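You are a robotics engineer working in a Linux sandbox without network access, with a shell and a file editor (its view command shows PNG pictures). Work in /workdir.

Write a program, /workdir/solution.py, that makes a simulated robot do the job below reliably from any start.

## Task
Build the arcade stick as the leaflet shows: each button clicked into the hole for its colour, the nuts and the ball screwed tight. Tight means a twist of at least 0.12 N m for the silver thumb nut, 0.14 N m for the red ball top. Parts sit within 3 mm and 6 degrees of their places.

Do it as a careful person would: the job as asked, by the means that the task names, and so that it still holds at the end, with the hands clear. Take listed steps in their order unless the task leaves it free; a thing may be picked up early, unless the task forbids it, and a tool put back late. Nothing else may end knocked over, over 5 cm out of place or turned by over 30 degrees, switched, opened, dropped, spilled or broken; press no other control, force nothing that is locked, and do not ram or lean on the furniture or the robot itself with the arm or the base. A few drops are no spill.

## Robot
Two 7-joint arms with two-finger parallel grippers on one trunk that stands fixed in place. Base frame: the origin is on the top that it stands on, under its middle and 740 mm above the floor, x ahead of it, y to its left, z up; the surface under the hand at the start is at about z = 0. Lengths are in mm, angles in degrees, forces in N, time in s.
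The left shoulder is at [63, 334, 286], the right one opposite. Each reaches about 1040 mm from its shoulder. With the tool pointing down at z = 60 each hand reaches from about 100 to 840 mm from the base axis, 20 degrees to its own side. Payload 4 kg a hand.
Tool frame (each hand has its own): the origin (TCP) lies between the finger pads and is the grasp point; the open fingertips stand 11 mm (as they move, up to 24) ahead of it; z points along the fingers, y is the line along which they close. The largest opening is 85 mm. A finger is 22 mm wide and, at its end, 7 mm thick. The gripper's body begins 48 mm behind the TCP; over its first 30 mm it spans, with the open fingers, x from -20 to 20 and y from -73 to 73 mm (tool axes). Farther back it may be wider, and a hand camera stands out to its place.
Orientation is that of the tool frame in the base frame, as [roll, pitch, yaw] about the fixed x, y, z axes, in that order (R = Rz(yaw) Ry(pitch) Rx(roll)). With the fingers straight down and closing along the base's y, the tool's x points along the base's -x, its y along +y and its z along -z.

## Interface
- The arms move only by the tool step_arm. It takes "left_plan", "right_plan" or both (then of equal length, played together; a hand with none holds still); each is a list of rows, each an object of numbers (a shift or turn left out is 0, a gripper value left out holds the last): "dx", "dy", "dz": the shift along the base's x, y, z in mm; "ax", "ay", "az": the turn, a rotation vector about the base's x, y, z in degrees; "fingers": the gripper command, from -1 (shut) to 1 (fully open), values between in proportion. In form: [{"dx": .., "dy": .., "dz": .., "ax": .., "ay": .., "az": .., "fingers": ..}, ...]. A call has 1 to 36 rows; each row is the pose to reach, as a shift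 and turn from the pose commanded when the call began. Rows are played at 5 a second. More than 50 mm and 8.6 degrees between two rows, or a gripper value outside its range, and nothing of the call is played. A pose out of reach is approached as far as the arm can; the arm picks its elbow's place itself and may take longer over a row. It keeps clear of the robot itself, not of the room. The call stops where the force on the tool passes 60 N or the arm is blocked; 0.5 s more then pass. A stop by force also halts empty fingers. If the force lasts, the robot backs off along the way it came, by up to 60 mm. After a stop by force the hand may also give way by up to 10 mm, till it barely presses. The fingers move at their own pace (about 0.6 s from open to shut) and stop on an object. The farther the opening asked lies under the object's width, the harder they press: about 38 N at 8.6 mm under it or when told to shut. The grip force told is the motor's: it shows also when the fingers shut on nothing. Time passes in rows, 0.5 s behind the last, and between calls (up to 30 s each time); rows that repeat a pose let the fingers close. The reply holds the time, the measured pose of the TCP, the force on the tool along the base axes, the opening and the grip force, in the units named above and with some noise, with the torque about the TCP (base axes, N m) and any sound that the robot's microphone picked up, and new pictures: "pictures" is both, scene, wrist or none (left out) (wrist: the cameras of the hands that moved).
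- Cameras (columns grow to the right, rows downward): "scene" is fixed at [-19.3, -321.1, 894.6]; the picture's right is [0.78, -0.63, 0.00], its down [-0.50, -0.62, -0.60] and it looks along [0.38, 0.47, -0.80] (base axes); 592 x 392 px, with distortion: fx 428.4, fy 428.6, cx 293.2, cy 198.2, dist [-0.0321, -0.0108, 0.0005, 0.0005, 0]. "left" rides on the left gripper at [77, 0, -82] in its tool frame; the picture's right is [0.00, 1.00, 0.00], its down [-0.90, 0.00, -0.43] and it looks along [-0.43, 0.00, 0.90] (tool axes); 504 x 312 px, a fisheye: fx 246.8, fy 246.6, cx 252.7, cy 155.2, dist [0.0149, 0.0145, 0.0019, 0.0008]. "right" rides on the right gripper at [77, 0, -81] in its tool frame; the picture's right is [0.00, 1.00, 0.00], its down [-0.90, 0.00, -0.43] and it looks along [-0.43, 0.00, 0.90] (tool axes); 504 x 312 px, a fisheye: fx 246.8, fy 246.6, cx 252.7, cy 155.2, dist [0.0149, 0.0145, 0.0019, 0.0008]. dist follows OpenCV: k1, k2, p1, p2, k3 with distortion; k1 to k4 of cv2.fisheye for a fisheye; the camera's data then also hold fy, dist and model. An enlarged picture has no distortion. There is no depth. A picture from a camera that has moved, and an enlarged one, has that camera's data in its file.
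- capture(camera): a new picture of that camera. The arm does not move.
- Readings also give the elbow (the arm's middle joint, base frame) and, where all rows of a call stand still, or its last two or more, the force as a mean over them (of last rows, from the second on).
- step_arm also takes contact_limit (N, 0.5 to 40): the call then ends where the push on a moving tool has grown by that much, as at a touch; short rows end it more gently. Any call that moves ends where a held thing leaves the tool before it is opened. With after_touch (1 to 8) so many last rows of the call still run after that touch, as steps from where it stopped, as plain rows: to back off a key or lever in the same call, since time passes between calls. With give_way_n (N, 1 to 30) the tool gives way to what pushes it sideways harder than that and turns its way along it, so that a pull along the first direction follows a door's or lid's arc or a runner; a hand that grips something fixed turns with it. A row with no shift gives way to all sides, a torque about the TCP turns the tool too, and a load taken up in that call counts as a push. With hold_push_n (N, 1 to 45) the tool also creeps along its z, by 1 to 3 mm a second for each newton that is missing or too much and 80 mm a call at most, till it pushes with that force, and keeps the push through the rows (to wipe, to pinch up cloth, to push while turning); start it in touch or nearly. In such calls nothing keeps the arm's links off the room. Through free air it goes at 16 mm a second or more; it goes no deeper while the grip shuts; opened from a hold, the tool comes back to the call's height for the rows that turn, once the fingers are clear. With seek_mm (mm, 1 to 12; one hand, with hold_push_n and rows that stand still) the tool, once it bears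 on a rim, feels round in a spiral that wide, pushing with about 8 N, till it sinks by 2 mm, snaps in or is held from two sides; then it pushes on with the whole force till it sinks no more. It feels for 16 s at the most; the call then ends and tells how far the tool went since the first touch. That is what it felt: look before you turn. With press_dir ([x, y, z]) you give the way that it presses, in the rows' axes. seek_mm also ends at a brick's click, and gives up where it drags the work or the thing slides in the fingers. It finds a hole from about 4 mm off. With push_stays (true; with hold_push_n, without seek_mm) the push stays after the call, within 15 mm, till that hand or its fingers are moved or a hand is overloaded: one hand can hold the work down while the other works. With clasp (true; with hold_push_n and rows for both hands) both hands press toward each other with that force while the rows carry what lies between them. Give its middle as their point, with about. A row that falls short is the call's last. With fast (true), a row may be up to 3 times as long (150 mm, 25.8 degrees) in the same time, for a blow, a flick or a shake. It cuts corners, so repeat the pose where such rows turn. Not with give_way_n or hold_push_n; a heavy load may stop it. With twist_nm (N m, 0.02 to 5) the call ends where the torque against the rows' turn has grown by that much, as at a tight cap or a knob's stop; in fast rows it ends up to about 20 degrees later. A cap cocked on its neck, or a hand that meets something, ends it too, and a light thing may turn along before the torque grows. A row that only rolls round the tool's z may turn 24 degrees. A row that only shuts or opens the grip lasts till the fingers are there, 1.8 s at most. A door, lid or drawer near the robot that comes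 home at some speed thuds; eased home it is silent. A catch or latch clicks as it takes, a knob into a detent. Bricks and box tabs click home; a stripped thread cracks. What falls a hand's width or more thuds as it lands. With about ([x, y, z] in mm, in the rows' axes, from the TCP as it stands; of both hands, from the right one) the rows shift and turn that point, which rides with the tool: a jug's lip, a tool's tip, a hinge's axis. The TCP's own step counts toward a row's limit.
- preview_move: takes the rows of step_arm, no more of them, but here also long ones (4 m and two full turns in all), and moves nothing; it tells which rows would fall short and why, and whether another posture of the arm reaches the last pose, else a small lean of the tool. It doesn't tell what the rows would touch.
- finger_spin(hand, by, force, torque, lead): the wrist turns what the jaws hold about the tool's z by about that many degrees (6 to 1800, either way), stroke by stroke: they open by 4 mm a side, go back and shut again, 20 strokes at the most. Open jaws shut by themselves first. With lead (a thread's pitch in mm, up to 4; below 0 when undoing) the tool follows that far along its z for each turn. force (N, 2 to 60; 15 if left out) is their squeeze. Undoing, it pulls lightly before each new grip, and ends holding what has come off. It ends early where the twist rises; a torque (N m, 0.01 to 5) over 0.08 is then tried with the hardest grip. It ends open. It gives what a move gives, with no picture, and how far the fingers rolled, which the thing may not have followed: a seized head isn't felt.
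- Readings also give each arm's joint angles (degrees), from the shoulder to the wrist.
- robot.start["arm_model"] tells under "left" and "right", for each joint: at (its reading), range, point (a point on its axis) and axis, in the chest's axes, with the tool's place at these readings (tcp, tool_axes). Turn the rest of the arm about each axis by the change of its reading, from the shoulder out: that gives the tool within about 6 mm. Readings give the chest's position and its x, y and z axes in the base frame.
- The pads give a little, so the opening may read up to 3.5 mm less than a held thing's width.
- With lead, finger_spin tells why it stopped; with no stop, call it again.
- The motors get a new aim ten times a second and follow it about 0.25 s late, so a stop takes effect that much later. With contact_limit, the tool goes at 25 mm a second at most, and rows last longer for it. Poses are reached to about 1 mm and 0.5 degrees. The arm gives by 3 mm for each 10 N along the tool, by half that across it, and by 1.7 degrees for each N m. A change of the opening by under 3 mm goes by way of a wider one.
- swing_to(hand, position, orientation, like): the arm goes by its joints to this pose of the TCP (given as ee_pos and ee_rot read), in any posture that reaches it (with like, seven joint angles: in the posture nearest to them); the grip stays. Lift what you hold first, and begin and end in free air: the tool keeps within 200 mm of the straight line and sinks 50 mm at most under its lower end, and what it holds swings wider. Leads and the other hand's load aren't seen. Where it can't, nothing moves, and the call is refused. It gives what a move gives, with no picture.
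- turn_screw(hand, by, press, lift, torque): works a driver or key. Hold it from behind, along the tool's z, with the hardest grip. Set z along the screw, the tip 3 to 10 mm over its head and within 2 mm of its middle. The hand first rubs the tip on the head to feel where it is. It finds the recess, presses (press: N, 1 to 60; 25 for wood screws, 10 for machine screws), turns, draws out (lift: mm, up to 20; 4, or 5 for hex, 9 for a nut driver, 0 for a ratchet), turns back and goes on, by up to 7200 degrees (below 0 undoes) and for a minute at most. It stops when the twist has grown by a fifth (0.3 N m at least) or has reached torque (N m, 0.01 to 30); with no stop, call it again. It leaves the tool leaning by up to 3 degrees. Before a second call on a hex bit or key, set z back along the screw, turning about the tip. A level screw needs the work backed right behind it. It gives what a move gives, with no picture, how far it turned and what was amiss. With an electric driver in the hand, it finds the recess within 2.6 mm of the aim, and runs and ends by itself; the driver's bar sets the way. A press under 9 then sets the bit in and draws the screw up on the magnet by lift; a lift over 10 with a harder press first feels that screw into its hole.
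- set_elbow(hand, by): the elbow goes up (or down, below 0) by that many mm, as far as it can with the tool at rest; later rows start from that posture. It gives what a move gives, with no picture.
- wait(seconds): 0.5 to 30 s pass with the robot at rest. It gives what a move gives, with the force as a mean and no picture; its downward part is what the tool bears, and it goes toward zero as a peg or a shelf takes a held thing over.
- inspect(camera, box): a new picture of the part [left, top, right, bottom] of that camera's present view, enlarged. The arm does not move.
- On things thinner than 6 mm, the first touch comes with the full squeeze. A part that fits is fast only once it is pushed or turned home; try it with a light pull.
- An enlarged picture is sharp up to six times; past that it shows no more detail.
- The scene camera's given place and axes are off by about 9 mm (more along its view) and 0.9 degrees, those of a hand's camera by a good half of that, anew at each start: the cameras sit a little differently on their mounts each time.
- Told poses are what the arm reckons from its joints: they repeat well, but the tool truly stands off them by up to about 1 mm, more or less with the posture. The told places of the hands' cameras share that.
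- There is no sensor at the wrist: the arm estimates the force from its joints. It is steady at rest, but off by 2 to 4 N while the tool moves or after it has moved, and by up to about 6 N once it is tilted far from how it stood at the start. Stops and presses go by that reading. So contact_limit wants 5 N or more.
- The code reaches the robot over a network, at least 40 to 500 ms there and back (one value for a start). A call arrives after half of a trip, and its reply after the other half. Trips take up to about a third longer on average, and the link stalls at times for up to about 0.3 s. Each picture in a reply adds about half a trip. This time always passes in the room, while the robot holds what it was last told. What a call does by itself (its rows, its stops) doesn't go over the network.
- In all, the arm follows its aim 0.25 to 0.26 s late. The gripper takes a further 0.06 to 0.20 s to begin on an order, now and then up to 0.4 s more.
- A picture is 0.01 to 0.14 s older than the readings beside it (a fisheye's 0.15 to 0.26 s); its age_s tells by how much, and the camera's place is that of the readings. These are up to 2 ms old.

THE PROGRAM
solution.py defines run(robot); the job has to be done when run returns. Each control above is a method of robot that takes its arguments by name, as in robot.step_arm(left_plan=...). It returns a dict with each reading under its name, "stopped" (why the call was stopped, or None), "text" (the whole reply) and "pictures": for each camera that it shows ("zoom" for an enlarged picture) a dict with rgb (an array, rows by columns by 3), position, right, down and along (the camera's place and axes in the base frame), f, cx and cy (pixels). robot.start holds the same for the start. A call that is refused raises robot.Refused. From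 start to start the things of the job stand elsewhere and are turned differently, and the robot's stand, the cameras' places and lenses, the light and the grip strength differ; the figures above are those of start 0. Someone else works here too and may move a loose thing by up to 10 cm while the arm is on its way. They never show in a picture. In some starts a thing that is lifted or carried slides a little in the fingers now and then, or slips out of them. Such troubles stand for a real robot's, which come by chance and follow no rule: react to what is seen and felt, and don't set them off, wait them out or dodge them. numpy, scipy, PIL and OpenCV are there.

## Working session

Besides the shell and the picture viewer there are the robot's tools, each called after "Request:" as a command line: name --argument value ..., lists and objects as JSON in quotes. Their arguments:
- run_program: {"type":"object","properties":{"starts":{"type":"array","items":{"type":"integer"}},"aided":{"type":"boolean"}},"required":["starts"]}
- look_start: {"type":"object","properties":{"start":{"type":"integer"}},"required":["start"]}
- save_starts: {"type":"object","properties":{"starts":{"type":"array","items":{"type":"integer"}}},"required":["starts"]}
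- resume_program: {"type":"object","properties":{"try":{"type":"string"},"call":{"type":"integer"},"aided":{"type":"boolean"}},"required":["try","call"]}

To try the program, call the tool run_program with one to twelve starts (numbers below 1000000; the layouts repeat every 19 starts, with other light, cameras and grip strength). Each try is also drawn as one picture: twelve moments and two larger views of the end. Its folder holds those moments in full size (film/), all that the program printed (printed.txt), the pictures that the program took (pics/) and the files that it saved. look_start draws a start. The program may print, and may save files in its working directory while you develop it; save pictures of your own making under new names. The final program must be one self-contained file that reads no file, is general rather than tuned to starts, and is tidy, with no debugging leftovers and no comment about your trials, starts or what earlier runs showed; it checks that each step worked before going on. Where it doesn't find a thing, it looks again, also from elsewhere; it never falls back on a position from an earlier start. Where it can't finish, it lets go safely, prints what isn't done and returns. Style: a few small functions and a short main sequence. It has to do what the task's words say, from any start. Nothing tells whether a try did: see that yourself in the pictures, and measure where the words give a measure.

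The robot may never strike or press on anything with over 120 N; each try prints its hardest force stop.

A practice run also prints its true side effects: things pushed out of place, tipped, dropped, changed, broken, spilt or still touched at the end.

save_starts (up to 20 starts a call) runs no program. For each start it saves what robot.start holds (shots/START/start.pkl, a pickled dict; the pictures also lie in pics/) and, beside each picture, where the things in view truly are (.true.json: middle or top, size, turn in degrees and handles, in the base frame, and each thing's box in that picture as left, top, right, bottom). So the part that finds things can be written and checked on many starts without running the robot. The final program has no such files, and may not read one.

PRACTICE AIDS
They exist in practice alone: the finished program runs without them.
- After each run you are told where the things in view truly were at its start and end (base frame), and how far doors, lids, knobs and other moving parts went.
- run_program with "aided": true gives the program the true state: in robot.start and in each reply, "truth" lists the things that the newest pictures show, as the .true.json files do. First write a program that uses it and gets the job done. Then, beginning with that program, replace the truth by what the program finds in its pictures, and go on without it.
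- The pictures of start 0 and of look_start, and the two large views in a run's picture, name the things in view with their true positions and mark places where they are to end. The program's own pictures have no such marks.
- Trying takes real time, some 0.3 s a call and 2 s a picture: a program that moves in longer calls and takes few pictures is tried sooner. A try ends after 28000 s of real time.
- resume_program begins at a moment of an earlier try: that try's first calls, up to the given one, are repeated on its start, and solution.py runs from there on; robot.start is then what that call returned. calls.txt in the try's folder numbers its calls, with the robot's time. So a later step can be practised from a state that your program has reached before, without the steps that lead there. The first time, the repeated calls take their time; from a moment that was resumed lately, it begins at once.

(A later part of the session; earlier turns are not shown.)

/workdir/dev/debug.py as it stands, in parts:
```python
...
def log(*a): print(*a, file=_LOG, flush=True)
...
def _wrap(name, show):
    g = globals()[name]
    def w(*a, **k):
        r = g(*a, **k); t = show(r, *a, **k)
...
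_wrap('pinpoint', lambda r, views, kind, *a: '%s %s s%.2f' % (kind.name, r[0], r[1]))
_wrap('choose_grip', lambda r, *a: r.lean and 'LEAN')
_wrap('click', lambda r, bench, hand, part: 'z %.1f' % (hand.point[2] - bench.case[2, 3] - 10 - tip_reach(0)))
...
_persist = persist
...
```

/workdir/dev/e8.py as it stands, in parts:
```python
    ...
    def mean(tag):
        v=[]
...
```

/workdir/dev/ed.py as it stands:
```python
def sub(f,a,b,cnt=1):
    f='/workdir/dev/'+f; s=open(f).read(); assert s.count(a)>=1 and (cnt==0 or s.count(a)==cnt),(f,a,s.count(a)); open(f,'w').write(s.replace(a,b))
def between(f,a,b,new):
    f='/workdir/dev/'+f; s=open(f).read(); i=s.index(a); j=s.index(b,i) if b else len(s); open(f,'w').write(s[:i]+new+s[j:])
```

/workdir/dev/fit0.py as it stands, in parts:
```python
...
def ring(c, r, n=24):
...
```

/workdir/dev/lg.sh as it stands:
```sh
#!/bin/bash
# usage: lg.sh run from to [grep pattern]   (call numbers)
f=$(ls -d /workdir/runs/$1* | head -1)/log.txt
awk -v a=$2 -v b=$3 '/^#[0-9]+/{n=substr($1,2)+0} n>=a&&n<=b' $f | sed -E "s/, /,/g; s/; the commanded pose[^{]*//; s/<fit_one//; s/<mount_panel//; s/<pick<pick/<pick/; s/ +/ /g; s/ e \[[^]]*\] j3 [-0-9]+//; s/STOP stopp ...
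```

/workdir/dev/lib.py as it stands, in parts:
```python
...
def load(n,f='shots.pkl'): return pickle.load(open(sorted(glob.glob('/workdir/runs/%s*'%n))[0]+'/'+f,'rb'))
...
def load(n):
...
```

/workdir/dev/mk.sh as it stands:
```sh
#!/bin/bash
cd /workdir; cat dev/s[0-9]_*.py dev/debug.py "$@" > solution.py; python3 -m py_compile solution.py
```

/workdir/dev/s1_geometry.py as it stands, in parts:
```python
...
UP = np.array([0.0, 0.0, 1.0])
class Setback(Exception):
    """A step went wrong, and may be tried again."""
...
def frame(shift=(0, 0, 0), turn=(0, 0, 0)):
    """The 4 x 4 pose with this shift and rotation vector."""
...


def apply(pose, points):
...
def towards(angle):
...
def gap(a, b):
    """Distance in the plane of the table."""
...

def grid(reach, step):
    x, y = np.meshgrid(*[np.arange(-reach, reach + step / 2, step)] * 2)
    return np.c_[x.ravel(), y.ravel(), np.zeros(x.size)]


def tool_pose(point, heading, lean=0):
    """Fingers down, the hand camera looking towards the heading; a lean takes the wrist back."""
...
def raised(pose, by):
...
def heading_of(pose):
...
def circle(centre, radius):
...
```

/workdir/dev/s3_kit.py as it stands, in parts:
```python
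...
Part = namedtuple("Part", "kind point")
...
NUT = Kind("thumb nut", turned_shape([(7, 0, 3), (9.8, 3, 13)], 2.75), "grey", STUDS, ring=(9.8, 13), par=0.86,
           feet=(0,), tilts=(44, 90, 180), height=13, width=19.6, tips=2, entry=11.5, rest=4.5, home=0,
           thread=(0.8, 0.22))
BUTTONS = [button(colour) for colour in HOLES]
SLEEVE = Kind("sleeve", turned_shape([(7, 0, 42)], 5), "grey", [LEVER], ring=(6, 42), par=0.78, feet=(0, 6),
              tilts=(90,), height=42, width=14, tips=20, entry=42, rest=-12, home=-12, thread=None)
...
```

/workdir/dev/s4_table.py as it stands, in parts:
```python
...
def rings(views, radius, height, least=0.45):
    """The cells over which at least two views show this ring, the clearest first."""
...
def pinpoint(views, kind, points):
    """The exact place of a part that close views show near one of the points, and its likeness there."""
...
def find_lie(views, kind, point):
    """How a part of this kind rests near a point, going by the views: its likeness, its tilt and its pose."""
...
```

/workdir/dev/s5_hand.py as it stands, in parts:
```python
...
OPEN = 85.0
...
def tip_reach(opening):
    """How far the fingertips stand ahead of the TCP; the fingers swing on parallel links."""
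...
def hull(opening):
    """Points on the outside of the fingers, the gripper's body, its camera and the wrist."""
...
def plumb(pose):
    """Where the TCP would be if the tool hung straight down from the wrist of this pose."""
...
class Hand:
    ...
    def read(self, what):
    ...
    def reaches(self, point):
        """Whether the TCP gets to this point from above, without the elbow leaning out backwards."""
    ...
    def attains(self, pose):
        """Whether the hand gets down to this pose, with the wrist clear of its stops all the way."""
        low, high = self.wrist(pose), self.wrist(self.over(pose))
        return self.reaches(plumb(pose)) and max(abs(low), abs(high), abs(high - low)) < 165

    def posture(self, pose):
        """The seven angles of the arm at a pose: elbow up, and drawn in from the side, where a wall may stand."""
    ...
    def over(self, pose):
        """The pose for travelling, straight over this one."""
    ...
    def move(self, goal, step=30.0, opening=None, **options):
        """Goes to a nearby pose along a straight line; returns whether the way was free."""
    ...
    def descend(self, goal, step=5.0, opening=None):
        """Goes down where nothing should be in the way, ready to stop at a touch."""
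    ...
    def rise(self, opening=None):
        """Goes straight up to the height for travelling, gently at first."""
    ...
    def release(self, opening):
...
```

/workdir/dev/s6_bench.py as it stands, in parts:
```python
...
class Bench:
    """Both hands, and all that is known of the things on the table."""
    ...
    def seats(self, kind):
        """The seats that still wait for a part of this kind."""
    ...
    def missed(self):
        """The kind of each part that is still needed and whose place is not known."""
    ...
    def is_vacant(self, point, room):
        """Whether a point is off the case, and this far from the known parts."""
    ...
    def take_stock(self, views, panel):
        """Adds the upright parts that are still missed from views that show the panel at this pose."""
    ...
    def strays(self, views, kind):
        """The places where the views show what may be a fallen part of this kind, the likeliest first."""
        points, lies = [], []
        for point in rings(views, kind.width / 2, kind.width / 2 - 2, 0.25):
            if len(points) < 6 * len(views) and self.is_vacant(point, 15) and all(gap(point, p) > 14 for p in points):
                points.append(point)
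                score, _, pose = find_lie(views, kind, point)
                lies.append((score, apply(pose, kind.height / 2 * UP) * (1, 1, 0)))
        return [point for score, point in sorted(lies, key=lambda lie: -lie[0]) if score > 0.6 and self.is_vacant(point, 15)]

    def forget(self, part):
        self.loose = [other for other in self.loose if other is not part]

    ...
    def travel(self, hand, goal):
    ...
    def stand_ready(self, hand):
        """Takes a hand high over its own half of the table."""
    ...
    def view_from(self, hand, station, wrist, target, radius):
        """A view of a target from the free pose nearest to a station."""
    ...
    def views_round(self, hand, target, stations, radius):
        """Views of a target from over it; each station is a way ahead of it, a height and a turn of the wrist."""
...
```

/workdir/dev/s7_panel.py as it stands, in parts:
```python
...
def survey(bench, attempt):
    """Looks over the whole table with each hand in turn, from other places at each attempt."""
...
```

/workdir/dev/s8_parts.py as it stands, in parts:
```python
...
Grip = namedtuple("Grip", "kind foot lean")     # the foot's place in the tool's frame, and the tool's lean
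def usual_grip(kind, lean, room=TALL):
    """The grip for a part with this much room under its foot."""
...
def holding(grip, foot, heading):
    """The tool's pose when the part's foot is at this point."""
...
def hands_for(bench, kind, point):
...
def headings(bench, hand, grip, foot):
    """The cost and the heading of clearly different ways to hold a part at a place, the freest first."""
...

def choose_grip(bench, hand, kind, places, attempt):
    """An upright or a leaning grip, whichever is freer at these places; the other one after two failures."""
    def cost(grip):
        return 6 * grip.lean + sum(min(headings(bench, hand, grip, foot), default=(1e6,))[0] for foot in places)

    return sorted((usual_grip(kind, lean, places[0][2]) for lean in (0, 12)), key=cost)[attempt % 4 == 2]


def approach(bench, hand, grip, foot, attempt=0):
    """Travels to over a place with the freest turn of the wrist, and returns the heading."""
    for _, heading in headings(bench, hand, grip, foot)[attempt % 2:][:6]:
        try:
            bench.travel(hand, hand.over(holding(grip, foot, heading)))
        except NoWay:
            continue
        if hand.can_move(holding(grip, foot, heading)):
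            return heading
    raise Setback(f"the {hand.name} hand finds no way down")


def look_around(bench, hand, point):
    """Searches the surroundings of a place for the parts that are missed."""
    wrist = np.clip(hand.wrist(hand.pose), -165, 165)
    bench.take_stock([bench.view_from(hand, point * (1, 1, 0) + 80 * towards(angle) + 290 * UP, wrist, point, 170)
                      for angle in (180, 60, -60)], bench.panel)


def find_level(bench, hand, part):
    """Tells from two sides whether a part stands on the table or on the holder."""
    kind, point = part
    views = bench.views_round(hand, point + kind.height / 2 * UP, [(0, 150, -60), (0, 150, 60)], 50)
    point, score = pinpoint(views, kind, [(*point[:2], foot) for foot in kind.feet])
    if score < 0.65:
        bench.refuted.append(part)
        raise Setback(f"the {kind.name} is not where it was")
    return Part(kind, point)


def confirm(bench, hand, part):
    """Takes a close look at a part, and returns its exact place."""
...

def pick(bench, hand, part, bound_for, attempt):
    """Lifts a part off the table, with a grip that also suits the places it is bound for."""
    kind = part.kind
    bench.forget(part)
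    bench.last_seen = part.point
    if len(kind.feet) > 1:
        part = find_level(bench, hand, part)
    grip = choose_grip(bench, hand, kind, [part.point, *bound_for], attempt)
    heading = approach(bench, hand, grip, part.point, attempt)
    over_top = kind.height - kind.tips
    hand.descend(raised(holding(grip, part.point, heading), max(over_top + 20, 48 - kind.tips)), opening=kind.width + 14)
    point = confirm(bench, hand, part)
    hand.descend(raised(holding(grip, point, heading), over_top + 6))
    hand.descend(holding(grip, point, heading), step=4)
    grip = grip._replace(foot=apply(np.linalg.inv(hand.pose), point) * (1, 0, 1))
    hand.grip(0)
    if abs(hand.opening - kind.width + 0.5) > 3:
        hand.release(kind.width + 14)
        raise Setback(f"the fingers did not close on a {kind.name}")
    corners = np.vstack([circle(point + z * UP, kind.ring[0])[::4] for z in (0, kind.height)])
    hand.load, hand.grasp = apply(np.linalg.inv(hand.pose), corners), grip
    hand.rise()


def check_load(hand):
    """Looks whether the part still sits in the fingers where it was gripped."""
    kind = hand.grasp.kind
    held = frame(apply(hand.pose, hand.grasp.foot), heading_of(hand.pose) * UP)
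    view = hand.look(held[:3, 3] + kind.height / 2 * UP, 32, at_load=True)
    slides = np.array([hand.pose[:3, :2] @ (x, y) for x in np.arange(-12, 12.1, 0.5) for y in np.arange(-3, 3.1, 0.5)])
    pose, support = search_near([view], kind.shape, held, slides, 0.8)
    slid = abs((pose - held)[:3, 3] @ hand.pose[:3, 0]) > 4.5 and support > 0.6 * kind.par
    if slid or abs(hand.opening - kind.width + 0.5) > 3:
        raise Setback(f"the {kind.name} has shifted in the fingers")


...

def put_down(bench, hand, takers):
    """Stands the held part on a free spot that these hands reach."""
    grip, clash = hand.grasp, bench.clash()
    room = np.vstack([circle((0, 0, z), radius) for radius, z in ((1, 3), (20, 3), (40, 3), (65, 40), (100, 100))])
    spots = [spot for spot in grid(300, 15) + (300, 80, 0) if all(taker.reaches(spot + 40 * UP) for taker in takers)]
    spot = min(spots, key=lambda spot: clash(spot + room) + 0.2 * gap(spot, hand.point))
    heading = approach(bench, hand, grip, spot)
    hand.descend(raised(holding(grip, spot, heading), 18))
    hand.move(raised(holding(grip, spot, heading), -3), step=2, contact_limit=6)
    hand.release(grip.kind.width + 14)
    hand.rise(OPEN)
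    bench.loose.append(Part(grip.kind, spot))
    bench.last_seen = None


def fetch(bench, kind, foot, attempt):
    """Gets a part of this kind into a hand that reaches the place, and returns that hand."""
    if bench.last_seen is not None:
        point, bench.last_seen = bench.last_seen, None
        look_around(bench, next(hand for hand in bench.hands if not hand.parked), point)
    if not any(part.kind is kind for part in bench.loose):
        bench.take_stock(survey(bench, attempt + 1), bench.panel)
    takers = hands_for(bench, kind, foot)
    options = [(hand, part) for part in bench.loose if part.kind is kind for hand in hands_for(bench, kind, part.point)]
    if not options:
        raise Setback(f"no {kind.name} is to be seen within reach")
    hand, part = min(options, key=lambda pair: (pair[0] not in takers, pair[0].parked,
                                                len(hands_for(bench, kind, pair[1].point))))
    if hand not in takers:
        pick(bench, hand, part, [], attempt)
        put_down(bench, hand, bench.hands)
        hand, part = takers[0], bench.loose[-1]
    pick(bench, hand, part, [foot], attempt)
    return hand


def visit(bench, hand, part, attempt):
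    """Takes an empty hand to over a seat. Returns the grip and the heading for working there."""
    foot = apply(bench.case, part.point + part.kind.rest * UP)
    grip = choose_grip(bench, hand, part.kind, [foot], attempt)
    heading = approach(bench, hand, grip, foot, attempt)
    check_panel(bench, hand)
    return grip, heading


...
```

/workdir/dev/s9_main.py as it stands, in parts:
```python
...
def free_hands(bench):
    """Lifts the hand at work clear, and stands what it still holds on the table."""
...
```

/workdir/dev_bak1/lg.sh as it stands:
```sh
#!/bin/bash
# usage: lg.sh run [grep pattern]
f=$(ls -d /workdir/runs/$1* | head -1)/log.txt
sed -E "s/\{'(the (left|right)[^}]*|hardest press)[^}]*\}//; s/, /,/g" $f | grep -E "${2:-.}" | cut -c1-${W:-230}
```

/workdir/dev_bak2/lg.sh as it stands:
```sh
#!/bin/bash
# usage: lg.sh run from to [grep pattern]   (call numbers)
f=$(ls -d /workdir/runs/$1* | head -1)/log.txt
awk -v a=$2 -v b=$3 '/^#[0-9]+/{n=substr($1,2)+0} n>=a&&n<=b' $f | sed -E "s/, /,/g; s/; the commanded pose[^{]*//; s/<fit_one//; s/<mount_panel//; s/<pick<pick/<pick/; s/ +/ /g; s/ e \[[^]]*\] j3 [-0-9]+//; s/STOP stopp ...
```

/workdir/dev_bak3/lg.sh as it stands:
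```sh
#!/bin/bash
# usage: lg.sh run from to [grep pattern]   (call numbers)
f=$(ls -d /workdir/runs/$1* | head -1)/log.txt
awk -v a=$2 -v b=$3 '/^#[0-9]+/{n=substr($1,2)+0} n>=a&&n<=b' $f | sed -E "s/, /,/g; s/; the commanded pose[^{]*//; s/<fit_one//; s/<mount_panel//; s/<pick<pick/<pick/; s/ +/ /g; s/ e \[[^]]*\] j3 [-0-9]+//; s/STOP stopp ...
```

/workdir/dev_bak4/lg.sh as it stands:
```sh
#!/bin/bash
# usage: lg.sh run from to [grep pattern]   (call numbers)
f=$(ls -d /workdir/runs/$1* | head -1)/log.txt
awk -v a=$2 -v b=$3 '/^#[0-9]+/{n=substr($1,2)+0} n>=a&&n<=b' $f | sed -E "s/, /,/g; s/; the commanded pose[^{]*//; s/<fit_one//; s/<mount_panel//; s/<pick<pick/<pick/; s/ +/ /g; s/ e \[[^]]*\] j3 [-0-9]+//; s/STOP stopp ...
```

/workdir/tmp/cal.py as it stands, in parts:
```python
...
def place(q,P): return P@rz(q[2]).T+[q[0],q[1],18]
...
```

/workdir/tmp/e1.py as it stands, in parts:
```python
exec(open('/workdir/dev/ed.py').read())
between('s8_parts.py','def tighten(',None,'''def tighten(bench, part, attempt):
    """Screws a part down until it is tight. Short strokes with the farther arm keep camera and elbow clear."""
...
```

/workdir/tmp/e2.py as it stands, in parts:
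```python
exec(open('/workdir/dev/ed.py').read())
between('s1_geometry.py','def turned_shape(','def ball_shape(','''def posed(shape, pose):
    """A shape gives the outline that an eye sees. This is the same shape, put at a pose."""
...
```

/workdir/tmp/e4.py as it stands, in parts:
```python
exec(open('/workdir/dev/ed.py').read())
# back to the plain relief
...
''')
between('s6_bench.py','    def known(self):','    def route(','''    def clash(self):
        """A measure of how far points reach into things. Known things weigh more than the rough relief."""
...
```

```bash
cd /workdir; cat > tmp/e5.py <<'E'
exec(open('/workdir/dev/ed.py').read())
sub('s5_hand.py','''        low, high = self.wrist(pose), self.wrist(self.over(pose))
        return self.reaches(plumb(pose)) and max(abs(low), abs(high), abs(high - low)) < 165
''','''        low, high = self.posture(pose)[4:], self.posture(self.over(pose))[4:]
        return self.reaches(plumb(pose)) and (np.abs([low, high, high - low]) < (110, 115, 165)).all()
''')
between('s8_parts.py','def look_around(','def find_level(','')
between('s8_parts.py','def pick(','def check_load(','''def seize(hand, kind, pose, width):
    """Shuts the fingers, which stand on either side of a part at this pose."""
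    hand.grip(0)
    if abs(hand.opening - width + 0.5) > 3:
        hand.release(width + 14)
        raise Setback(f"the fingers did not close on a {kind.name}")
    corners = np.vstack([circle(z * UP, kind.ring[0])[::4] for z in (0, kind.height)])
    hand.load = apply(np.linalg.inv(hand.pose) @ pose, corners)


def pick(bench, hand, part, bound_for, attempt):
    """Lifts a part off the table, with a grip that also suits the places it is bound for."""
    kind = part.kind
    bench.forget(part)
    bench.last_seen = part.point
    if len(kind.feet) > 1:
        part = find_level(bench, hand, part)
    grip = choose_grip(bench, hand, kind, [part.point, *bound_for], attempt)
    heading = approach(bench, hand, grip, part.point, attempt)
    over_top = kind.height - kind.tips
    hand.descend(raised(holding(grip, part.point, heading), max(over_top + 20, 48 - kind.tips)), opening=kind.width + 14)
    point = confirm(bench, hand, part)
    hand.descend(raised(holding(grip, point, heading), over_top + 6))
    hand.descend(holding(grip, point, heading), step=4)
    grip = grip._replace(foot=apply(np.linalg.inv(hand.pose), point) * (1, 0, 1))
    seize(hand, kind, frame(point), kind.width)
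    hand.grasp = grip
    hand.rise()


''')
between('s8_parts.py','def put_down(','def visit(','''def put_down(bench, hand, takers):
    """Sets the held part down on a free spot that these hands reach, and returns the spot."""
    grip, clash = hand.grasp, bench.clash()
    room = np.vstack([circle((0, 0, z), radius) for radius, z in ((1, 3), (20, 3), (40, 3), (65, 40), (100, 100))])
    spots = sorted([(clash(spot + room) + 0.2 * gap(spot, hand.point), spot) for spot in grid(300, 20) + (300, 80, 0)
                    if all(taker.reaches(spot + 40 * UP) for taker in takers)], key=lambda pair: pair[0])
    spot = min(spots[:30], key=lambda pair: pair[0] + least_cost(bench, hand, grip, pair[1]))[1]
    heading = approach(bench, hand, grip, spot)
    bench.last_seen = spot
    hand.descend(raised(holding(grip, spot, heading), 18))
    hand.move(raised(holding(grip, spot, heading), -6), step=2, contact_limit=6)
    hand.release(hand.opening + 14)
    hand.rise(OPEN)
    return spot


# ---------------------------------------------------------------- parts that have gone astray

def fallen_grasps(kind, tilt, pose):
    """Ways to take a fallen part: the tool's pose, the width between the fingers, and how far that can right it.

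    The hand rights a part by leaning forwards. A grasp from another side only serves to get it into the open.
    """
    for turn, lean in product(range(0, 360, 30 if tilt == 180 else 90), (20, 8, -8)):
        endwise = tilt < 180 and turn % 180
        width = kind.height if endwise else kind.width
        point = apply(pose, (kind.height if endwise else kind.tips + kind.ring[1]) / 2 * UP)
        depth = min(point[2] - 1 - abs(lean) / 5, 8)
        tool = tool_pose(point, heading_of(pose) + turn, lean) @ frame((depth - tip_reach(width)) * UP)
        yield tool, width, lean, min(tilt, lean + 62) * (tilt == 180 or not turn)


def pick_fallen(bench, hand, kind, tilt, pose):
    """Lifts a fallen part, with a grip that puts it down as near to upright as the wrist allows."""
    clash = bench.clash()
    options = [(clash(apply(tool, hull(width + 8))) - 2 * gain + 0.1 * abs(hand.wrist(tool)), tool, width, lean - gain)
               for tool, width, lean, gain in fallen_grasps(kind, tilt, pose) if hand.attains(tool)]
    if not options:
        raise Setback(f"the fallen {kind.name} is out of reach")
    _, tool, width, lean = min(options, key=lambda option: option[0])
    bench.travel(hand, hand.over(tool))
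    hand.descend(raised(tool, 45), opening=width + 10)
    hand.descend(tool, step=4)
    seize(hand, kind, pose, width)
    up, middle = tool_pose((0, 0, 0), 0, lean)[2, :3], hand.load.mean(0)
    hand.grasp = Grip(kind, middle + up * ((hand.load - middle) @ up).min(), lean)
    hand.rise()


def stand_up(bench, kind, point):
    """Looks closely for a part at a place, and turns it until it stands upright."""
    for turns in range(5):
        hand = min(hands_for(bench, kind, point), key=lambda hand: hand.parked, default=None)
        if hand is None:
            return
        score, tilt, pose = find_lie(close_views(bench, hand, kind, point), kind, point)
        if score > 0.72 and not tilt:
            bench.loose.append(Part(kind, pose[:3, 3]))
        elif score > 0.72:
            bench.last_seen = point
            pick_fallen(bench, hand, kind, tilt, pose)
            point = put_down(bench, hand, [hand])
            continue
        elif turns:
            break
        return
    raise Setback(f"the {kind.name} does not stay upright")


def recover(bench, kind, views):
    """Searches views for the parts that are missed. One of this kind may have fallen over, and is stood up."""
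    count = len(bench.loose)
    bench.take_stock(views, bench.panel)
    if kind.tilts:
        for part in bench.loose[count:]:
            if part.kind is kind:
                bench.forget(part)
                stand_up(bench, kind, part.point)
        for point in bench.strays(views, kind)[:3] if kind in bench.missed() else []:
            if kind in bench.missed() and bench.is_vacant(point, 15):
                stand_up(bench, kind, point)


def look_around(bench, point):
    """Views of the surroundings of a place."""
    hand = next(hand for hand in bench.hands if not hand.parked)
    wrist = np.clip(hand.wrist(hand.pose), -165, 165)
    return [bench.view_from(hand, point * (1, 1, 0) + 80 * towards(angle) + 290 * UP, wrist, point, 170)
            for angle in (180, 60, -60)]


# ---------------------------------------------------------------- fitting the parts

def fetch(bench, kind, foot, attempt):
    """Gets a part of this kind into a hand that reaches the place, and returns that hand."""
    if bench.last_seen is not None:
        point, bench.last_seen = bench.last_seen, None
        recover(bench, kind, look_around(bench, point))
    if not any(part.kind is kind for part in bench.loose):
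        recover(bench, kind, survey(bench, attempt + 1))
    takers = hands_for(bench, kind, foot)
    options = [(hand, part) for part in bench.loose if part.kind is kind for hand in hands_for(bench, kind, part.point)]
    if not options:
        raise Setback(f"no {kind.name} is to be seen within reach")
    hand, part = min(options, key=lambda pair: (pair[0] not in takers, pair[0].parked,
                                                len(hands_for(bench, kind, pair[1].point))))
    if hand not in takers:
        pick(bench, hand, part, [], attempt)
        hand, part = takers[0], Part(kind, put_down(bench, hand, bench.hands))
    pick(bench, hand, part, [foot], attempt)
    return hand


''')
between('s8_parts.py','def choose_grip(','def approach(','''def least_cost(bench, hand, grip, foot):
    return min(headings(bench, hand, grip, foot), default=(1e6,))[0]


def choose_grip(bench, hand, kind, places, attempt):
    """An upright or a leaning grip, whichever is freer at these places; the other one after two failures."""
    grips = [usual_grip(kind, lean, places[0][2]) for lean in (0, 12)]
    grips.sort(key=lambda grip: 6 * grip.lean + sum(least_cost(bench, hand, grip, foot) for foot in places))
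    return grips[attempt % 4 == 2]


''')
sub('s8_parts.py','''def find_level(bench, hand, part):
    """Tells from two sides whether a part stands on the table or on the holder."""
    kind, point = part
    views = bench.views_round(hand, point + kind.height / 2 * UP, [(0, 150, -60), (0, 150, 60)], 50)
    point, score = pinpoint(views, kind,''','''def close_views(bench, hand, kind, point):
    return bench.views_round(hand, point + kind.height / 2 * UP, [(0, 150, -60), (0, 150, 60)], 50)


def find_level(bench, hand, part):
    """Tells from two sides whether a part stands on the table or on the holder."""
    kind, point = part
    point, score = pinpoint(close_views(bench, hand, kind, point), kind,''')
sub('debug.py',"_wrap('choose_grip'","""_wrap('find_lie', lambda r, views, kind, p: len(views) == 2 and '%s s%.2f tilt %d at %s hd %d' % (kind.name, r[0], r[1], apply(r[2], kind.height / 2 * UP), heading_of(r[2])))
_st = Bench.strays
def _strays(self, views, kind):
    r = _st(self, views, kind); log('    STRAYS', kind.name, [np.round(p[:2]).tolist() for p in r[:4]]); return r
Bench.strays = _strays
_wrap('pick_fallen', lambda r, bench, hand, *a: 'lean %d foot %s' % (hand.grasp.lean, hand.grasp.foot))
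_wrap('choose_grip'""")
E
python3 tmp/e5.py; cat > tmp/t41.py <<'E'
exec(open('/workdir/dev/lib.py').read())
s=pickle.load(open('/workdir/shots/0/start.pkl','rb')); b=Bench(SimpleNamespace(start=s))
h=b.hands[0]; print(h.shoulder)
for r in (180,200,250,300,400,500,600,650,680,700):
    p=h.shoulder*(1,1,0)+r*towards(-30)+25*UP
    print(r,h.reaches(p),h.posture(tool_pose(p,0))[4:6],h.posture(h.over(tool_pose(p,0)))[4:6],[''.join('x' if h.attains(tool_pose(p,hd,l)) else '.' for hd in range(-180,180,15)) for l in (0,12,-62)])
E
python3 tmp/t41.py
```

```text
[ 60.1 330.1 285.9]
180 False [180.     6.65] [ 0.   44.21] ['........................', '.....................xxx', '................xxx.....']
200 False [180.     2.43] [ 0.   43.82] ['........................', 'xx.................xxxxx', '..................x.....']
250 True [0.   6.21] [ 0.   44.04] ['xxxxxxxxxx..xxxxxxxxxxxx', 'xxxxx...........xxxxxxxx', '........................']
300 True [ 0.   13.44] [ 0.   45.51] ['xxxxxxxxxx..xxxxxxxxxxxx', 'xxxxxxxx.....xxxxxxxxxxx', '........................']
400 True [ 0.   26.32] [ 0.   51.09] ['xxxxxxxxxx..xxxxxxxxxxxx', 'xxxxxxxxxx.xxxxxxxxxxxxx', '....xxxx.....xxx........']
500 True [ 0.   39.01] [ 0.   59.53] ['xxxxxxxxx...xxxxxxxxxxxx', 'xxxxxxxxxx.xxxxxxxxxxxxx', '...xxx.........xxx......']
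600 True [ 0.   53.28] [-0.   71.52] ['xxxxxxxxxx..xxxxxxxxxxxx', 'xxxxxxxxxx.xxxxxxxxxxxxx', '.xxxx...........xxxx....']
650 True [ 0.   62.03] [ 0.   80.12] ['xxxxxxxxx...xxxxxxxxxxxx', 'xxxxxxxxxx.xxxxxxxxxxx.x', '.xxxx...........xxxx....']
680 True [ 0.   68.47] [ 0.   87.41] ['xxxxxxxxx...xxxxxxxxxxxx', '...xxxxxxx.xxxxxxx......', '.xxx.............xxx....']
700 True [ 0.   73.79] [ 0.   95.11] ['xxxxxxxxxx..xxxxxxxxxxxx', '....xxxxxx.xxxxxx.......', '.xxx.............xxx....']
```

```bash
cd /workdir; cat > tmp/e6.py <<'E'
exec(open('/workdir/dev/ed.py').read())
sub('s5_hand.py','''        return self.reaches(plumb(pose)) and (np.abs([low, high, high - low]) < (110, 115, 165)).all()
''','''        return (self.reaches(plumb(pose)) and abs(plumb(pose)[1]) < 490
                and (np.abs([low, high, high - low]) < (150, 115, 165)).all())
''')
sub('s5_hand.py','with the wrist clear of its stops all the way.','with the wrist clear of its stops and of the walls.')
sub('s1_geometry.py','def grid(','''def spread(points, distance):
    """The points in their order, but for those within this distance of one that is kept."""
    kept = []
    for point in points:
        if all(gap(point, other) > distance for other in kept):
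            kept.append(point)
    return kept


def grid(''')
between('s6_bench.py','        points, lies = [], []','    def forget(','''        points = [point for point in rings(views, kind.width / 2, kind.width / 2 - 2, 0.25) if self.is_vacant(point, 15)]
        lies = sorted((find_lie(views, kind, point) for point in spread(points, 14)[:6 * len(views)]), key=lambda lie: -lie[0])
        points = [apply(pose, kind.height / 2 * UP) * (1, 1, 0) for score, _, pose in lies if score > 0.6]
        return spread([point for point in points if self.is_vacant(point, 15)], 14)

''')
between('s8_parts.py','    spots = sorted([(clash(spot','    heading = approach(bench, hand, grip, spot)','''    costs = {tuple(spot): clash(spot + room) + 0.2 * gap(spot, hand.point) for spot in grid(300, 15) + (300, 80, 0)
             if all(taker.reaches(spot + 40 * UP) for taker in takers)}
    spot = np.array(min(spread(sorted(costs, key=costs.get), 45)[:25],
                        key=lambda spot: costs[spot] + least_cost(bench, hand, grip, np.array(spot))))
''')
sub('s8_parts.py','if kind in bench.missed() and bench.is_vacant(point, 15):','if kind in bench.missed():')
E
python3 tmp/e6.py
cat > dev/x_drop.py <<'E'

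def _regain(bench, kind, attempt):
    if bench.last_seen is not None:
        point, bench.last_seen = bench.last_seen, None
        recover(bench, kind, look_around(bench, point))
    if kind in bench.missed():
        raise Setback('still missed')
    bench.last_seen = None

def build(bench):
    for hand in sorted(bench.hands, key=lambda hand: abs(hand.point[1])):
        bench.stand_ready(hand)
    _persist(bench, mount_panel, attempts=4)
    spy = bench.hands[0].robot
    for kind in [NUT, NUT, NUT, BUTTONS[0], BUTTONS[0], BUTTONS[1], BUTTONS[2], BUTTONS[3], SLEEVE]:
        try:
            part = next(p for p in bench.loose if p.kind is kind)
            hand = min(hands_for(bench, part.kind, part.point), key=lambda h: h.parked)
            pick(bench, hand, part, [], 0)
            if kind in (NUT, SLEEVE):
                hand.move(hand.aim @ frame(turn=(0, 45, 0)))
            hand.load, hand.grasp = np.empty((0, 3)), None
            hand.grip(OPEN)
            log('== DROP', part.kind.name, part.point, len(_SHOTS)); t0 = hand.readings['time']
            _persist(bench, _regain, kind, attempts=3)
            log('== REGAINED', hand.readings['time'] - t0); print('regained', kind.name)
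        except (Setback, Unfinished) as e:
            log('== LOST', e); print('lost', kind.name); bench.fitted.append(Part(kind, bench.seats(kind)[0]))
            free_hands(bench); bench.last_seen = None
E
dev/mk.sh dev/x_drop.py
```

```text
(no output)
```

Request:
run_program --starts '[57,66,71,73]' --aided true

```text
start 57: the program ran to its end; ended at 880 s after 391 calls; force stops 0; side effects: none; picture: runs/024_start57/film.png
truly, at the start (base frame, mm): arcade stick case middle [272.0, 144.0, 47.0], turned -90.0 degrees; button panel middle [327.0, 384.0, 16.0], turned 0.0 degrees; lever sleeve middle [247.0, -98.0, 21.0], turned 10.0 degrees; dust disc middle [464.0, -70.0, 15.0], turned -90.0 degrees; silver thumb nut middle [489.0, 394.0, 7.0], turned -120.0 degrees; silver thumb nut middle [445.0, 256.0, 7.0], turned -66.0 degrees; silver thumb nut middle [420.0, 138.0, 7.0], turned 25.0 degrees; silver thumb nut middle [439.0, 65.0, 7.0], turned 164.0 degrees; red arcade button middle [344.0, -23.0, 17.0], turned -16.0 degrees; red arcade button middle [106.0, -22.0, 17.0], turned -165.0 degrees; yellow arcade button middle [159.0, -95.0, 17.0], turned -28.0 degrees; yellow arcade button middle [521.0, -184.0, 17.0], turned 141.0 degrees; green arcade button middle [412.0, 2.0, 17.0], turned -86.0 degrees; green arcade button middle [366.0, -99.0, 17.0], turned -173.0 degrees; blue arcade button middle [281.0, -35.0, 17.0], turned -69.0 degrees; blue arcade button middle [112.0, 79.0, 17.0], turned -4.0 degrees
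truly, at the end (base frame, mm): arcade stick case middle [272.0, 144.0, 47.0], turned -90.0 degrees; button panel middle [271.0, 143.0, 50.0], turned -90.0 degrees; lever sleeve middle [260.0, -102.0, 7.0], turned 137.0 degrees; dust disc middle [463.0, -72.0, 15.0], turned -92.0 degrees; silver thumb nut middle [565.0, 388.0, 7.0], turned -129.0 degrees; silver thumb nut middle [445.0, 256.0, 7.0], turned -66.0 degrees; silver thumb nut middle [368.0, 107.0, 7.0], turned -122.0 degrees; silver thumb nut middle [453.0, 97.0, 7.0], turned 127.0 degrees; red arcade button middle [375.0, -38.0, 15.0], turned 27.0 degrees; red arcade button middle [106.0, -22.0, 17.0], turned -165.0 degrees; yellow arcade button middle [159.0, -95.0, 17.0], turned -28.0 degrees; yellow arcade button middle [599.0, -181.0, 19.0], turned 41.0 degrees; green arcade button middle [374.0, 45.0, 17.0], turned -9.0 degrees; green arcade button middle [366.0, -99.0, 17.0], turned -173.0 degrees; blue arcade button middle [281.0, -35.0, 17.0], turned -69.0 degrees; blue arcade button middle [112.0, 79.0, 17.0], turned -4.0 degrees
lost thumb nut
Trying again: the left hand met something on its way down
Trying again: the left hand met something on its way down
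Trying again: the left hand met something on its way down
lost thumb nut
regained thumb nut
Trying again: the black button does not stay upright
Trying again: the fingers did not close on a black button
Trying again: the fingers did not close on a black button
lost black button
lost black button
Trying again: still missed
Trying again: still missed
Trying again: still missed
lost red button
Trying again: still missed
Trying again: still missed
Trying again: still missed
lost yellow button
Trying again: still missed
Trying again: still missed
Trying again: still missed
lost green button
Trying again: still missed
Trying again: still missed
Trying again: still missed
lost sleeve
The arcade stick is built.

start 66: the program ran to its end; ended at 1046 s after 423 calls; force stops 0; side effects: pc spacer tipped; stick button on the floor; pc spacer was pushed out of place; picture: runs/024_start66/film.png
truly, at the start (base frame, mm): arcade stick case middle [272.0, 94.0, 47.0], turned -90.0 degrees; button panel middle [324.0, 326.0, 16.0], turned 1.0 degrees; lever sleeve middle [570.0, -166.0, 21.0], turned -133.0 degrees; dust disc middle [462.0, -97.0, 15.0], turned -90.0 degrees; silver thumb nut middle [462.0, 202.0, 7.0], turned -85.0 degrees; silver thumb nut middle [460.0, 159.0, 7.0], turned -77.0 degrees; silver thumb nut middle [459.0, 115.0, 7.0], turned -102.0 degrees; silver thumb nut middle [467.0, 75.0, 7.0], turned -85.0 degrees; red arcade button middle [265.0, -154.0, 17.0], turned 80.0 degrees; red arcade button middle [192.0, -108.0, 17.0], turned -62.0 degrees; yellow arcade button middle [260.0, -81.0, 17.0], turned -97.0 degrees; yellow arcade button middle [136.0, -12.0, 17.0], turned 92.0 degrees; green arcade button middle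 [101.0, 172.0, 17.0], turned 51.0 degrees; green arcade button middle [125.0, -79.0, 17.0], turned -7.0 degrees; blue arcade button middle [323.0, -141.0, 17.0], turned 79.0 degrees; blue arcade button middle [72.0, -231.0, 17.0], turned 145.0 degrees
truly, at the end (base frame, mm): arcade stick case middle [272.0, 94.0, 47.0], turned -90.0 degrees; button panel middle [272.0, 94.0, 50.0], turned -90.0 degrees; lever sleeve middle [570.0, -166.0, 21.0], turned -133.0 degrees; dust disc middle [462.0, -97.0, 15.0], turned -90.0 degrees; silver thumb nut middle [19.0, 154.0, 7.0], turned 107.0 degrees; silver thumb nut middle [460.0, 159.0, 7.0], turned -77.0 degrees; silver thumb nut middle [395.0, 93.0, 10.0], turned -110.0 degrees; silver thumb nut middle [448.0, 73.0, 7.0], turned -93.0 degrees; red arcade button middle [373.0, -94.0, 17.0], turned 94.0 degrees; red arcade button middle [192.0, -108.0, 17.0], turned -62.0 degrees; yellow arcade button middle [260.0, -81.0, 17.0], turned -97.0 degrees; yellow arcade button middle [153.0, 0.0, 15.0], turned 93.0 degrees; green arcade button middle [-218.0, 368.0, -725.0], turned -22.0 degrees; green arcade button middle [125.0, -79.0, 17.0], turned -7.0 degrees; blue arcade button middle [323.0, -141.0, 17.0], turned 79.0 degrees; blue arcade button middle [72.0, -231.0, 17.0], turned 145.0 degrees
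Trying again: the left hand lost what it held
Trying again: still missed
Trying again: still missed
Trying again: still missed
lost thumb nut
regained thumb nut
regained thumb nut
regained black button
Trying again: still missed
Trying again: still missed
Trying again: still missed
lost black button
Trying again: the right hand met something on its way down
regained red button
Trying again: the right hand met something on its way down
Trying again: the right hand met something on its way down
Trying again: the right hand met something on its way down
lost yellow button
Trying again: still missed
Trying again: still missed
Trying again: still missed
lost green button
lost sleeve
The arcade stick is built.

start 71: the program ran to its end; ended at 871 s after 380 calls; force stops 0; side effects: none; picture: runs/024_start71/film.png
truly, at the start (base frame, mm): arcade stick case middle [272.0, 94.0, 47.0], turned -90.0 degrees; button panel middle [319.0, 338.0, 16.0], turned -1.0 degrees; lever sleeve middle [496.0, -194.0, 21.0], turned -153.0 degrees; dust disc middle [462.0, -82.0, 15.0], turned -89.0 degrees; silver thumb nut middle [414.0, 129.0, 7.0], turned 155.0 degrees; silver thumb nut middle [462.0, 142.0, 7.0], turned 137.0 degrees; silver thumb nut middle [451.0, 62.0, 7.0], turned -100.0 degrees; silver thumb nut middle [593.0, -158.0, 7.0], turned 93.0 degrees; red arcade button middle [333.0, -157.0, 17.0], turned -101.0 degrees; red arcade button middle [249.0, -92.0, 17.0], turned 176.0 degrees; yellow arcade button middle [188.0, -128.0, 17.0], turned 8.0 degrees; yellow arcade button middle [311.0, -83.0, 17.0], turned 22.0 degrees; green arcade button middle [389.0, -124.0, 17.0], turned 81.0 degrees; green arcade button middle [84.0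, -123.0, 17.0], turned 34.0 degrees; blue arcade button middle [571.0, -226.0, 17.0], turned -128.0 degrees; blue arcade button middle [115.0, 45.0, 17.0], turned 137.0 degrees
truly, at the end (base frame, mm): arcade stick case middle [272.0, 94.0, 47.0], turned -90.0 degrees; button panel middle [272.0, 93.0, 50.0], turned -90.0 degrees; lever sleeve middle [541.0, -279.0, 8.0], turned -153.0 degrees; dust disc middle [462.0, -82.0, 15.0], turned -89.0 degrees; silver thumb nut middle [30.0, 156.0, 10.0], turned -71.0 degrees; silver thumb nut middle [382.0, 213.0, 10.0], turned -6.0 degrees; silver thumb nut middle [421.0, 73.0, 7.0], turned -19.0 degrees; silver thumb nut middle [593.0, -158.0, 7.0], turned 93.0 degrees; red arcade button middle [333.0, -154.0, 17.0], turned -94.0 degrees; red arcade button middle [249.0, -92.0, 17.0], turned 176.0 degrees; yellow arcade button middle [72.0, -150.0, 17.0], turned -118.0 degrees; yellow arcade button middle [311.0, -83.0, 17.0], turned 22.0 degrees; green arcade button middle [422.0, -126.0, 20.0], turned 86.0 degrees; green arcade button middle [84.0, -123.0, 17.0], turned 34.0 degrees; blue arcade button middle [571.0, -226.0, 17.0], turned -128.0 degrees; blue arcade button middle [115.0, 45.0, 17.0], turned 137.0 degrees
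Trying again: still missed
Trying again: still missed
Trying again: still missed
lost thumb nut
regained thumb nut
Trying again: the thumb nut does not stay upright
Trying again: still missed
Trying again: still missed
lost thumb nut
lost black button
Trying again: the black button does not stay upright
Trying again: the black button does not stay upright
Trying again: still missed
lost black button
regained red button
Trying again: still missed
Trying again: still missed
Trying again: still missed
lost yellow button
Trying again: still missed
Trying again: still missed
Trying again: still missed
lost green button
Trying again: still missed
Trying again: still missed
Trying again: still missed
lost sleeve
The arcade stick is built.

start 73: the program ran to its end; ended at 338 s after 129 calls; force stops 0; side effects: stick panel is still touched; stick nut is still touched; picture: runs/024_start73/film.png
truly, at the start (base frame, mm): arcade stick case middle [322.0, 144.0, 47.0], turned -90.0 degrees; button panel middle [372.0, 391.0, 16.0], turned 2.0 degrees; lever sleeve middle [497.0, 5.0, 27.0], turned -164.0 degrees; dust disc middle [512.0, -47.0, 15.0], turned -90.0 degrees; silver thumb nut middle [498.0, 260.0, 7.0], turned 71.0 degrees; silver thumb nut middle [448.0, 261.0, 7.0], turned -107.0 degrees; silver thumb nut middle [507.0, 72.0, 7.0], turned 94.0 degrees; silver thumb nut middle [516.0, 192.0, 7.0], turned -109.0 degrees; red arcade button middle [92.0, -118.0, 17.0], turned 10.0 degrees; red arcade button middle [237.0, -69.0, 17.0], turned -175.0 degrees; yellow arcade button middle [614.0, -126.0, 17.0], turned -25.0 degrees; yellow arcade button middle [430.0, -96.0, 17.0], turned -5.0 degrees; green arcade button middle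 [393.0, -24.0, 17.0], turned -92.0 degrees; green arcade button middle [88.0, 89.0, 17.0], turned 128.0 degrees; blue arcade button middle [448.0, -25.0, 17.0], turned -104.0 degrees; blue arcade button middle [367.0, -118.0, 17.0], turned 35.0 degrees
truly, at the end (base frame, mm): arcade stick case middle [322.0, 143.0, 47.0], turned -90.0 degrees; button panel middle [323.0, 144.0, 50.0], turned -90.0 degrees; lever sleeve middle [497.0, 5.0, 27.0], turned -164.0 degrees; dust disc middle [512.0, -47.0, 15.0], turned -90.0 degrees; silver thumb nut middle [498.0, 260.0, 7.0], turned 71.0 degrees; silver thumb nut middle [448.0, 261.0, 7.0], turned -107.0 degrees; silver thumb nut middle [106.0, 155.0, 41.0], turned 99.0 degrees; silver thumb nut middle [516.0, 192.0, 7.0], turned -109.0 degrees; red arcade button middle [92.0, -118.0, 17.0], turned 10.0 degrees; red arcade button middle [237.0, -69.0, 17.0], turned -175.0 degrees; yellow arcade button middle [614.0, -126.0, 17.0], turned -25.0 degrees; yellow arcade button middle [430.0, -96.0, 17.0], turned -5.0 degrees; green arcade button middle [393.0, -24.0, 17.0], turned -92.0 degrees; green arcade button middle [88.0, 89.0, 17.0], turned 128.0 degrees; blue arcade button middle [448.0, -25.0, 17.0], turned -104.0 degrees; blue arcade button middle [367.0, -118.0, 17.0], turned 35.0 degrees
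Trying again: the right hand met something on its way down
Trying again: the right hand met something on its way down
Trying again: the right hand met something on its way down
lost thumb nut
Stopped: the right hand met something on its way down. Not done: panel, thumb nut, black button, red button, yellow button, green button, blue button, sleeve, dust disc, ball top.
The hands could not be taken clear: the right hand met something on its way down.
```

```bash
cd /workdir; W=190 dev/lg.sh 024_start73 85 135 | grep -v "shot\|view_from" | cut -c1-190 | head -60
```

```text
#85 rise<pick r t 228.0 [501.8,72.8,170.3] [-179.8,12.2,162.3] F [-2.5,-0.3,-0.3] w 19.5 30.0 j7 110 
#86 r t 230.0 [502.6,73.0,171.0] [-179.8,-33.1,161.9] F [-1.8,0.6,-0.3] w 19.5 29.6 j7 125 
#87 grip r t 231.5 [502.3,73.4,170.8] [-179.8,-33.1,162.0] F [-2.3,-0.1,0.0] w 84.9 0.1 j7 125 {'heard': 'thud'}
== DROP thumb nut [506. 71. 0.] 28
 STOCK 19 thu(447,260,0) thu(497,258,0) thu(516,191,0) bla(470,212,0) bla(465,135,0) bla(330,-26,0) bla(441,30,0) red(90,-119,0) red(236,-70,0) yel(612,-127,0) yel(428,-97,0) gre(390,-25,0) 
 search_near find_lie<stand_up [435.5 92. ] s0.89
 align find_lie<stand_up [435.86 92.47 0. -30.29] q0.48 d[ 0.36 0.47 -30.29]
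 search_near find_lie<stand_up [436.36 91.97 0. -30.29] s0.89
 search_near find_lie<stand_up [435.5 92. 0. 180. ] s0.60
 align find_lie<stand_up [ 436.25 90.33 0. -0. -0. -160.59] q0.38 d[-0.75 1.67 19.41]
 search_near find_lie<stand_up [ 435.75 90.83 0. -160.59] s0.47
 search_near find_lie<stand_up [ 435.5 92. 0. -168. ] s0.52
 align find_lie<stand_up [ 435.94 91.14 0. -0. -0. -166.58] q0.36 d[-0.25 0.93 1.42]
 search_near find_lie<stand_up [ 435.44 90.64 0. -166.58] s0.52
 search_near find_lie<stand_up [435.5 92. ] s0.74
 align find_lie<stand_up [436.13 91.49 0. -1.44] q0.87 d[ 0.63 -0.51 -1.44]
 search_near find_lie<stand_up [436.63 90.99 0. -1.44] s0.85
 find_lie stand_up<recover thumb nut s0.99 tilt 180 at [436.13 91.49 6.5 ] hd -1
#101 swing<travel<pick_fallen r t 270.5 [428.3,91.0,169.7] [179.7,20.1,178.3] F [-1.4,-1.6,-2.5] w 84.9 0.1 j7 106 
#102 descend<pick_fallen<stand_up r t 275.2 [428.4,92.1,72.8] [-179.7,19.9,178.5] F [-2.4,-0.5,0.3] w 30.0 0.1 j7 101 
#103 descend<pick_fallen<stand_up r t 278.3 [429.1,92.2,28.9] [-179.7,19.9,179.1] F [2.2,-0.8,3.6] w 30.0 0.1 j7 98 
#104 grip<seize<pick_fallen r t 279.6 [429.2,91.1,28.3] [-179.6,19.7,179.1] F [1.0,-2.7,3.1] w 20.1 30.9 j7 98 
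#105 rise<pick_fallen<stand_up r t 280.9 [428.0,92.4,43.1] [-179.7,19.8,179.0] F [-2.7,-2.8,-2.7] w 20.1 29.6 j7 99 
#106 rise<pick_fallen<stand_up r t 282.6 [428.0,91.5,170.1] [-179.7,19.8,179.0] F [-1.9,0.3,0.4] w 20.1 30.0 j7 107 
 pick_fallen stand_up<recover lean -62 foot [-8.56 0.66 27.85]
#107 swing<travel<approach r t 288.0 [125.8,157.5,169.7] [-179.9,-62.0,-170.4] F [-2.4,1.5,-1.1] w 20.1 30.2 j7 139 
#109 descend<put_down<stand_up r t 294.4 [125.1,157.8,51.7] [179.8,-61.1,-170.0] F [-1.6,1.5,-0.3] w 20.1 30.2 j7 146 STOP touch
!! SETBACK descend<put_down<stand_up the right hand met something on its way down
#110 rise<free_hands r t 295.7 [125.4,157.9,66.3] [-179.7,-62.1,-170.5] F [-1.6,0.9,-0.8] w 20.1 29.8 j7 145 
#111 rise<free_hands r t 297.4 [125.3,157.6,170.0] [-179.5,-62.0,-170.6] F [-4.0,1.6,-1.9] w 20.1 29.6 j7 139 
#112 swing<travel<approach r t 299.0 [125.3,157.7,169.8] [-179.6,-62.1,-170.6] F [-2.6,2.3,-0.3] w 20.1 29.9 j7 139 
#114 descend<put_down<free_hands r t 305.4 [125.6,158.5,51.6] [179.4,-61.0,-170.2] F [-4.0,1.1,2.3] w 20.1 30.1 j7 146 STOP touch
!! SETBACK descend<put_down<free_hands the right hand met something on its way down
#115 rise<free_hands r t 306.7 [126.2,157.8,66.0] [179.9,-61.9,-170.1] F [-3.3,1.8,-1.3] w 20.1 29.7 j7 144 
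#116 rise<free_hands r t 308.2 [125.7,157.1,169.3] [-179.8,-61.9,-170.4] F [-1.6,1.0,-1.8] w 20.1 29.7 j7 138 
#117 swing<travel<approach r t 309.9 [125.6,157.5,170.0] [179.9,-61.9,-170.2] F [-2.2,1.7,-1.7] w 20.1 29.8 j7 139 
#119 descend<put_down<free_hands r t 316.2 [125.4,158.6,50.6] [-179.9,-60.8,-170.5] F [-4.5,0.4,1.9] w 20.1 30.1 j7 145 STOP touch
!! SETBACK descend<put_down<free_hands the right hand met something on its way down
== LOST the right hand met something on its way down
#120 rise<free_hands r t 317.6 [125.5,158.1,65.1] [-180.0,-62.0,-170.4] F [-2.4,0.7,-0.1] w 20.1 29.6 j7 144 
#121 rise<free_hands r t 319.1 [125.3,157.4,170.2] [-179.8,-62.0,-170.6] F [-1.5,3.3,-2.1] w 20.1 29.9 j7 138 
#122 swing<travel<approach r t 320.7 [125.1,157.7,169.7] [-180.0,-62.0,-170.4] F [-2.9,2.0,-0.9] w 20.1 29.6 j7 139 
#124 descend<put_down<free_hands r t 327.0 [125.7,158.4,51.2] [179.8,-61.0,-170.1] F [-2.5,3.2,0.3] w 20.1 30.0 j7 145 STOP touch
!! SETBACK descend<put_down<free_hands the right hand met something on its way down
#125 rise<free_hands r t 328.4 [125.8,157.7,65.9] [-179.6,-61.9,-170.6] F [-2.7,0.7,-1.7] w 20.1 29.6 j7 144 
#126 rise<free_hands r t 329.9 [125.5,157.1,169.3] [-179.4,-61.9,-170.8] F [-2.4,3.3,-1.5] w 20.1 30.0 j7 138 
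#127 swing<travel<approach r t 331.5 [125.7,157.3,170.1] [-179.6,-61.9,-170.7] F [-3.5,1.6,0.8] w 20.1 29.6 j7 138 
#129 descend<put_down<free_hands r t 337.8 [125.3,158.7,51.8] [179.5,-61.4,-169.8] F [-3.9,1.7,1.6] w 20.1 30.2 j7 145 STOP touch
!! SETBACK descend<put_down<free_hands the right hand met something on its way down
real 507.8103566169739 cpu 63.364829443
```

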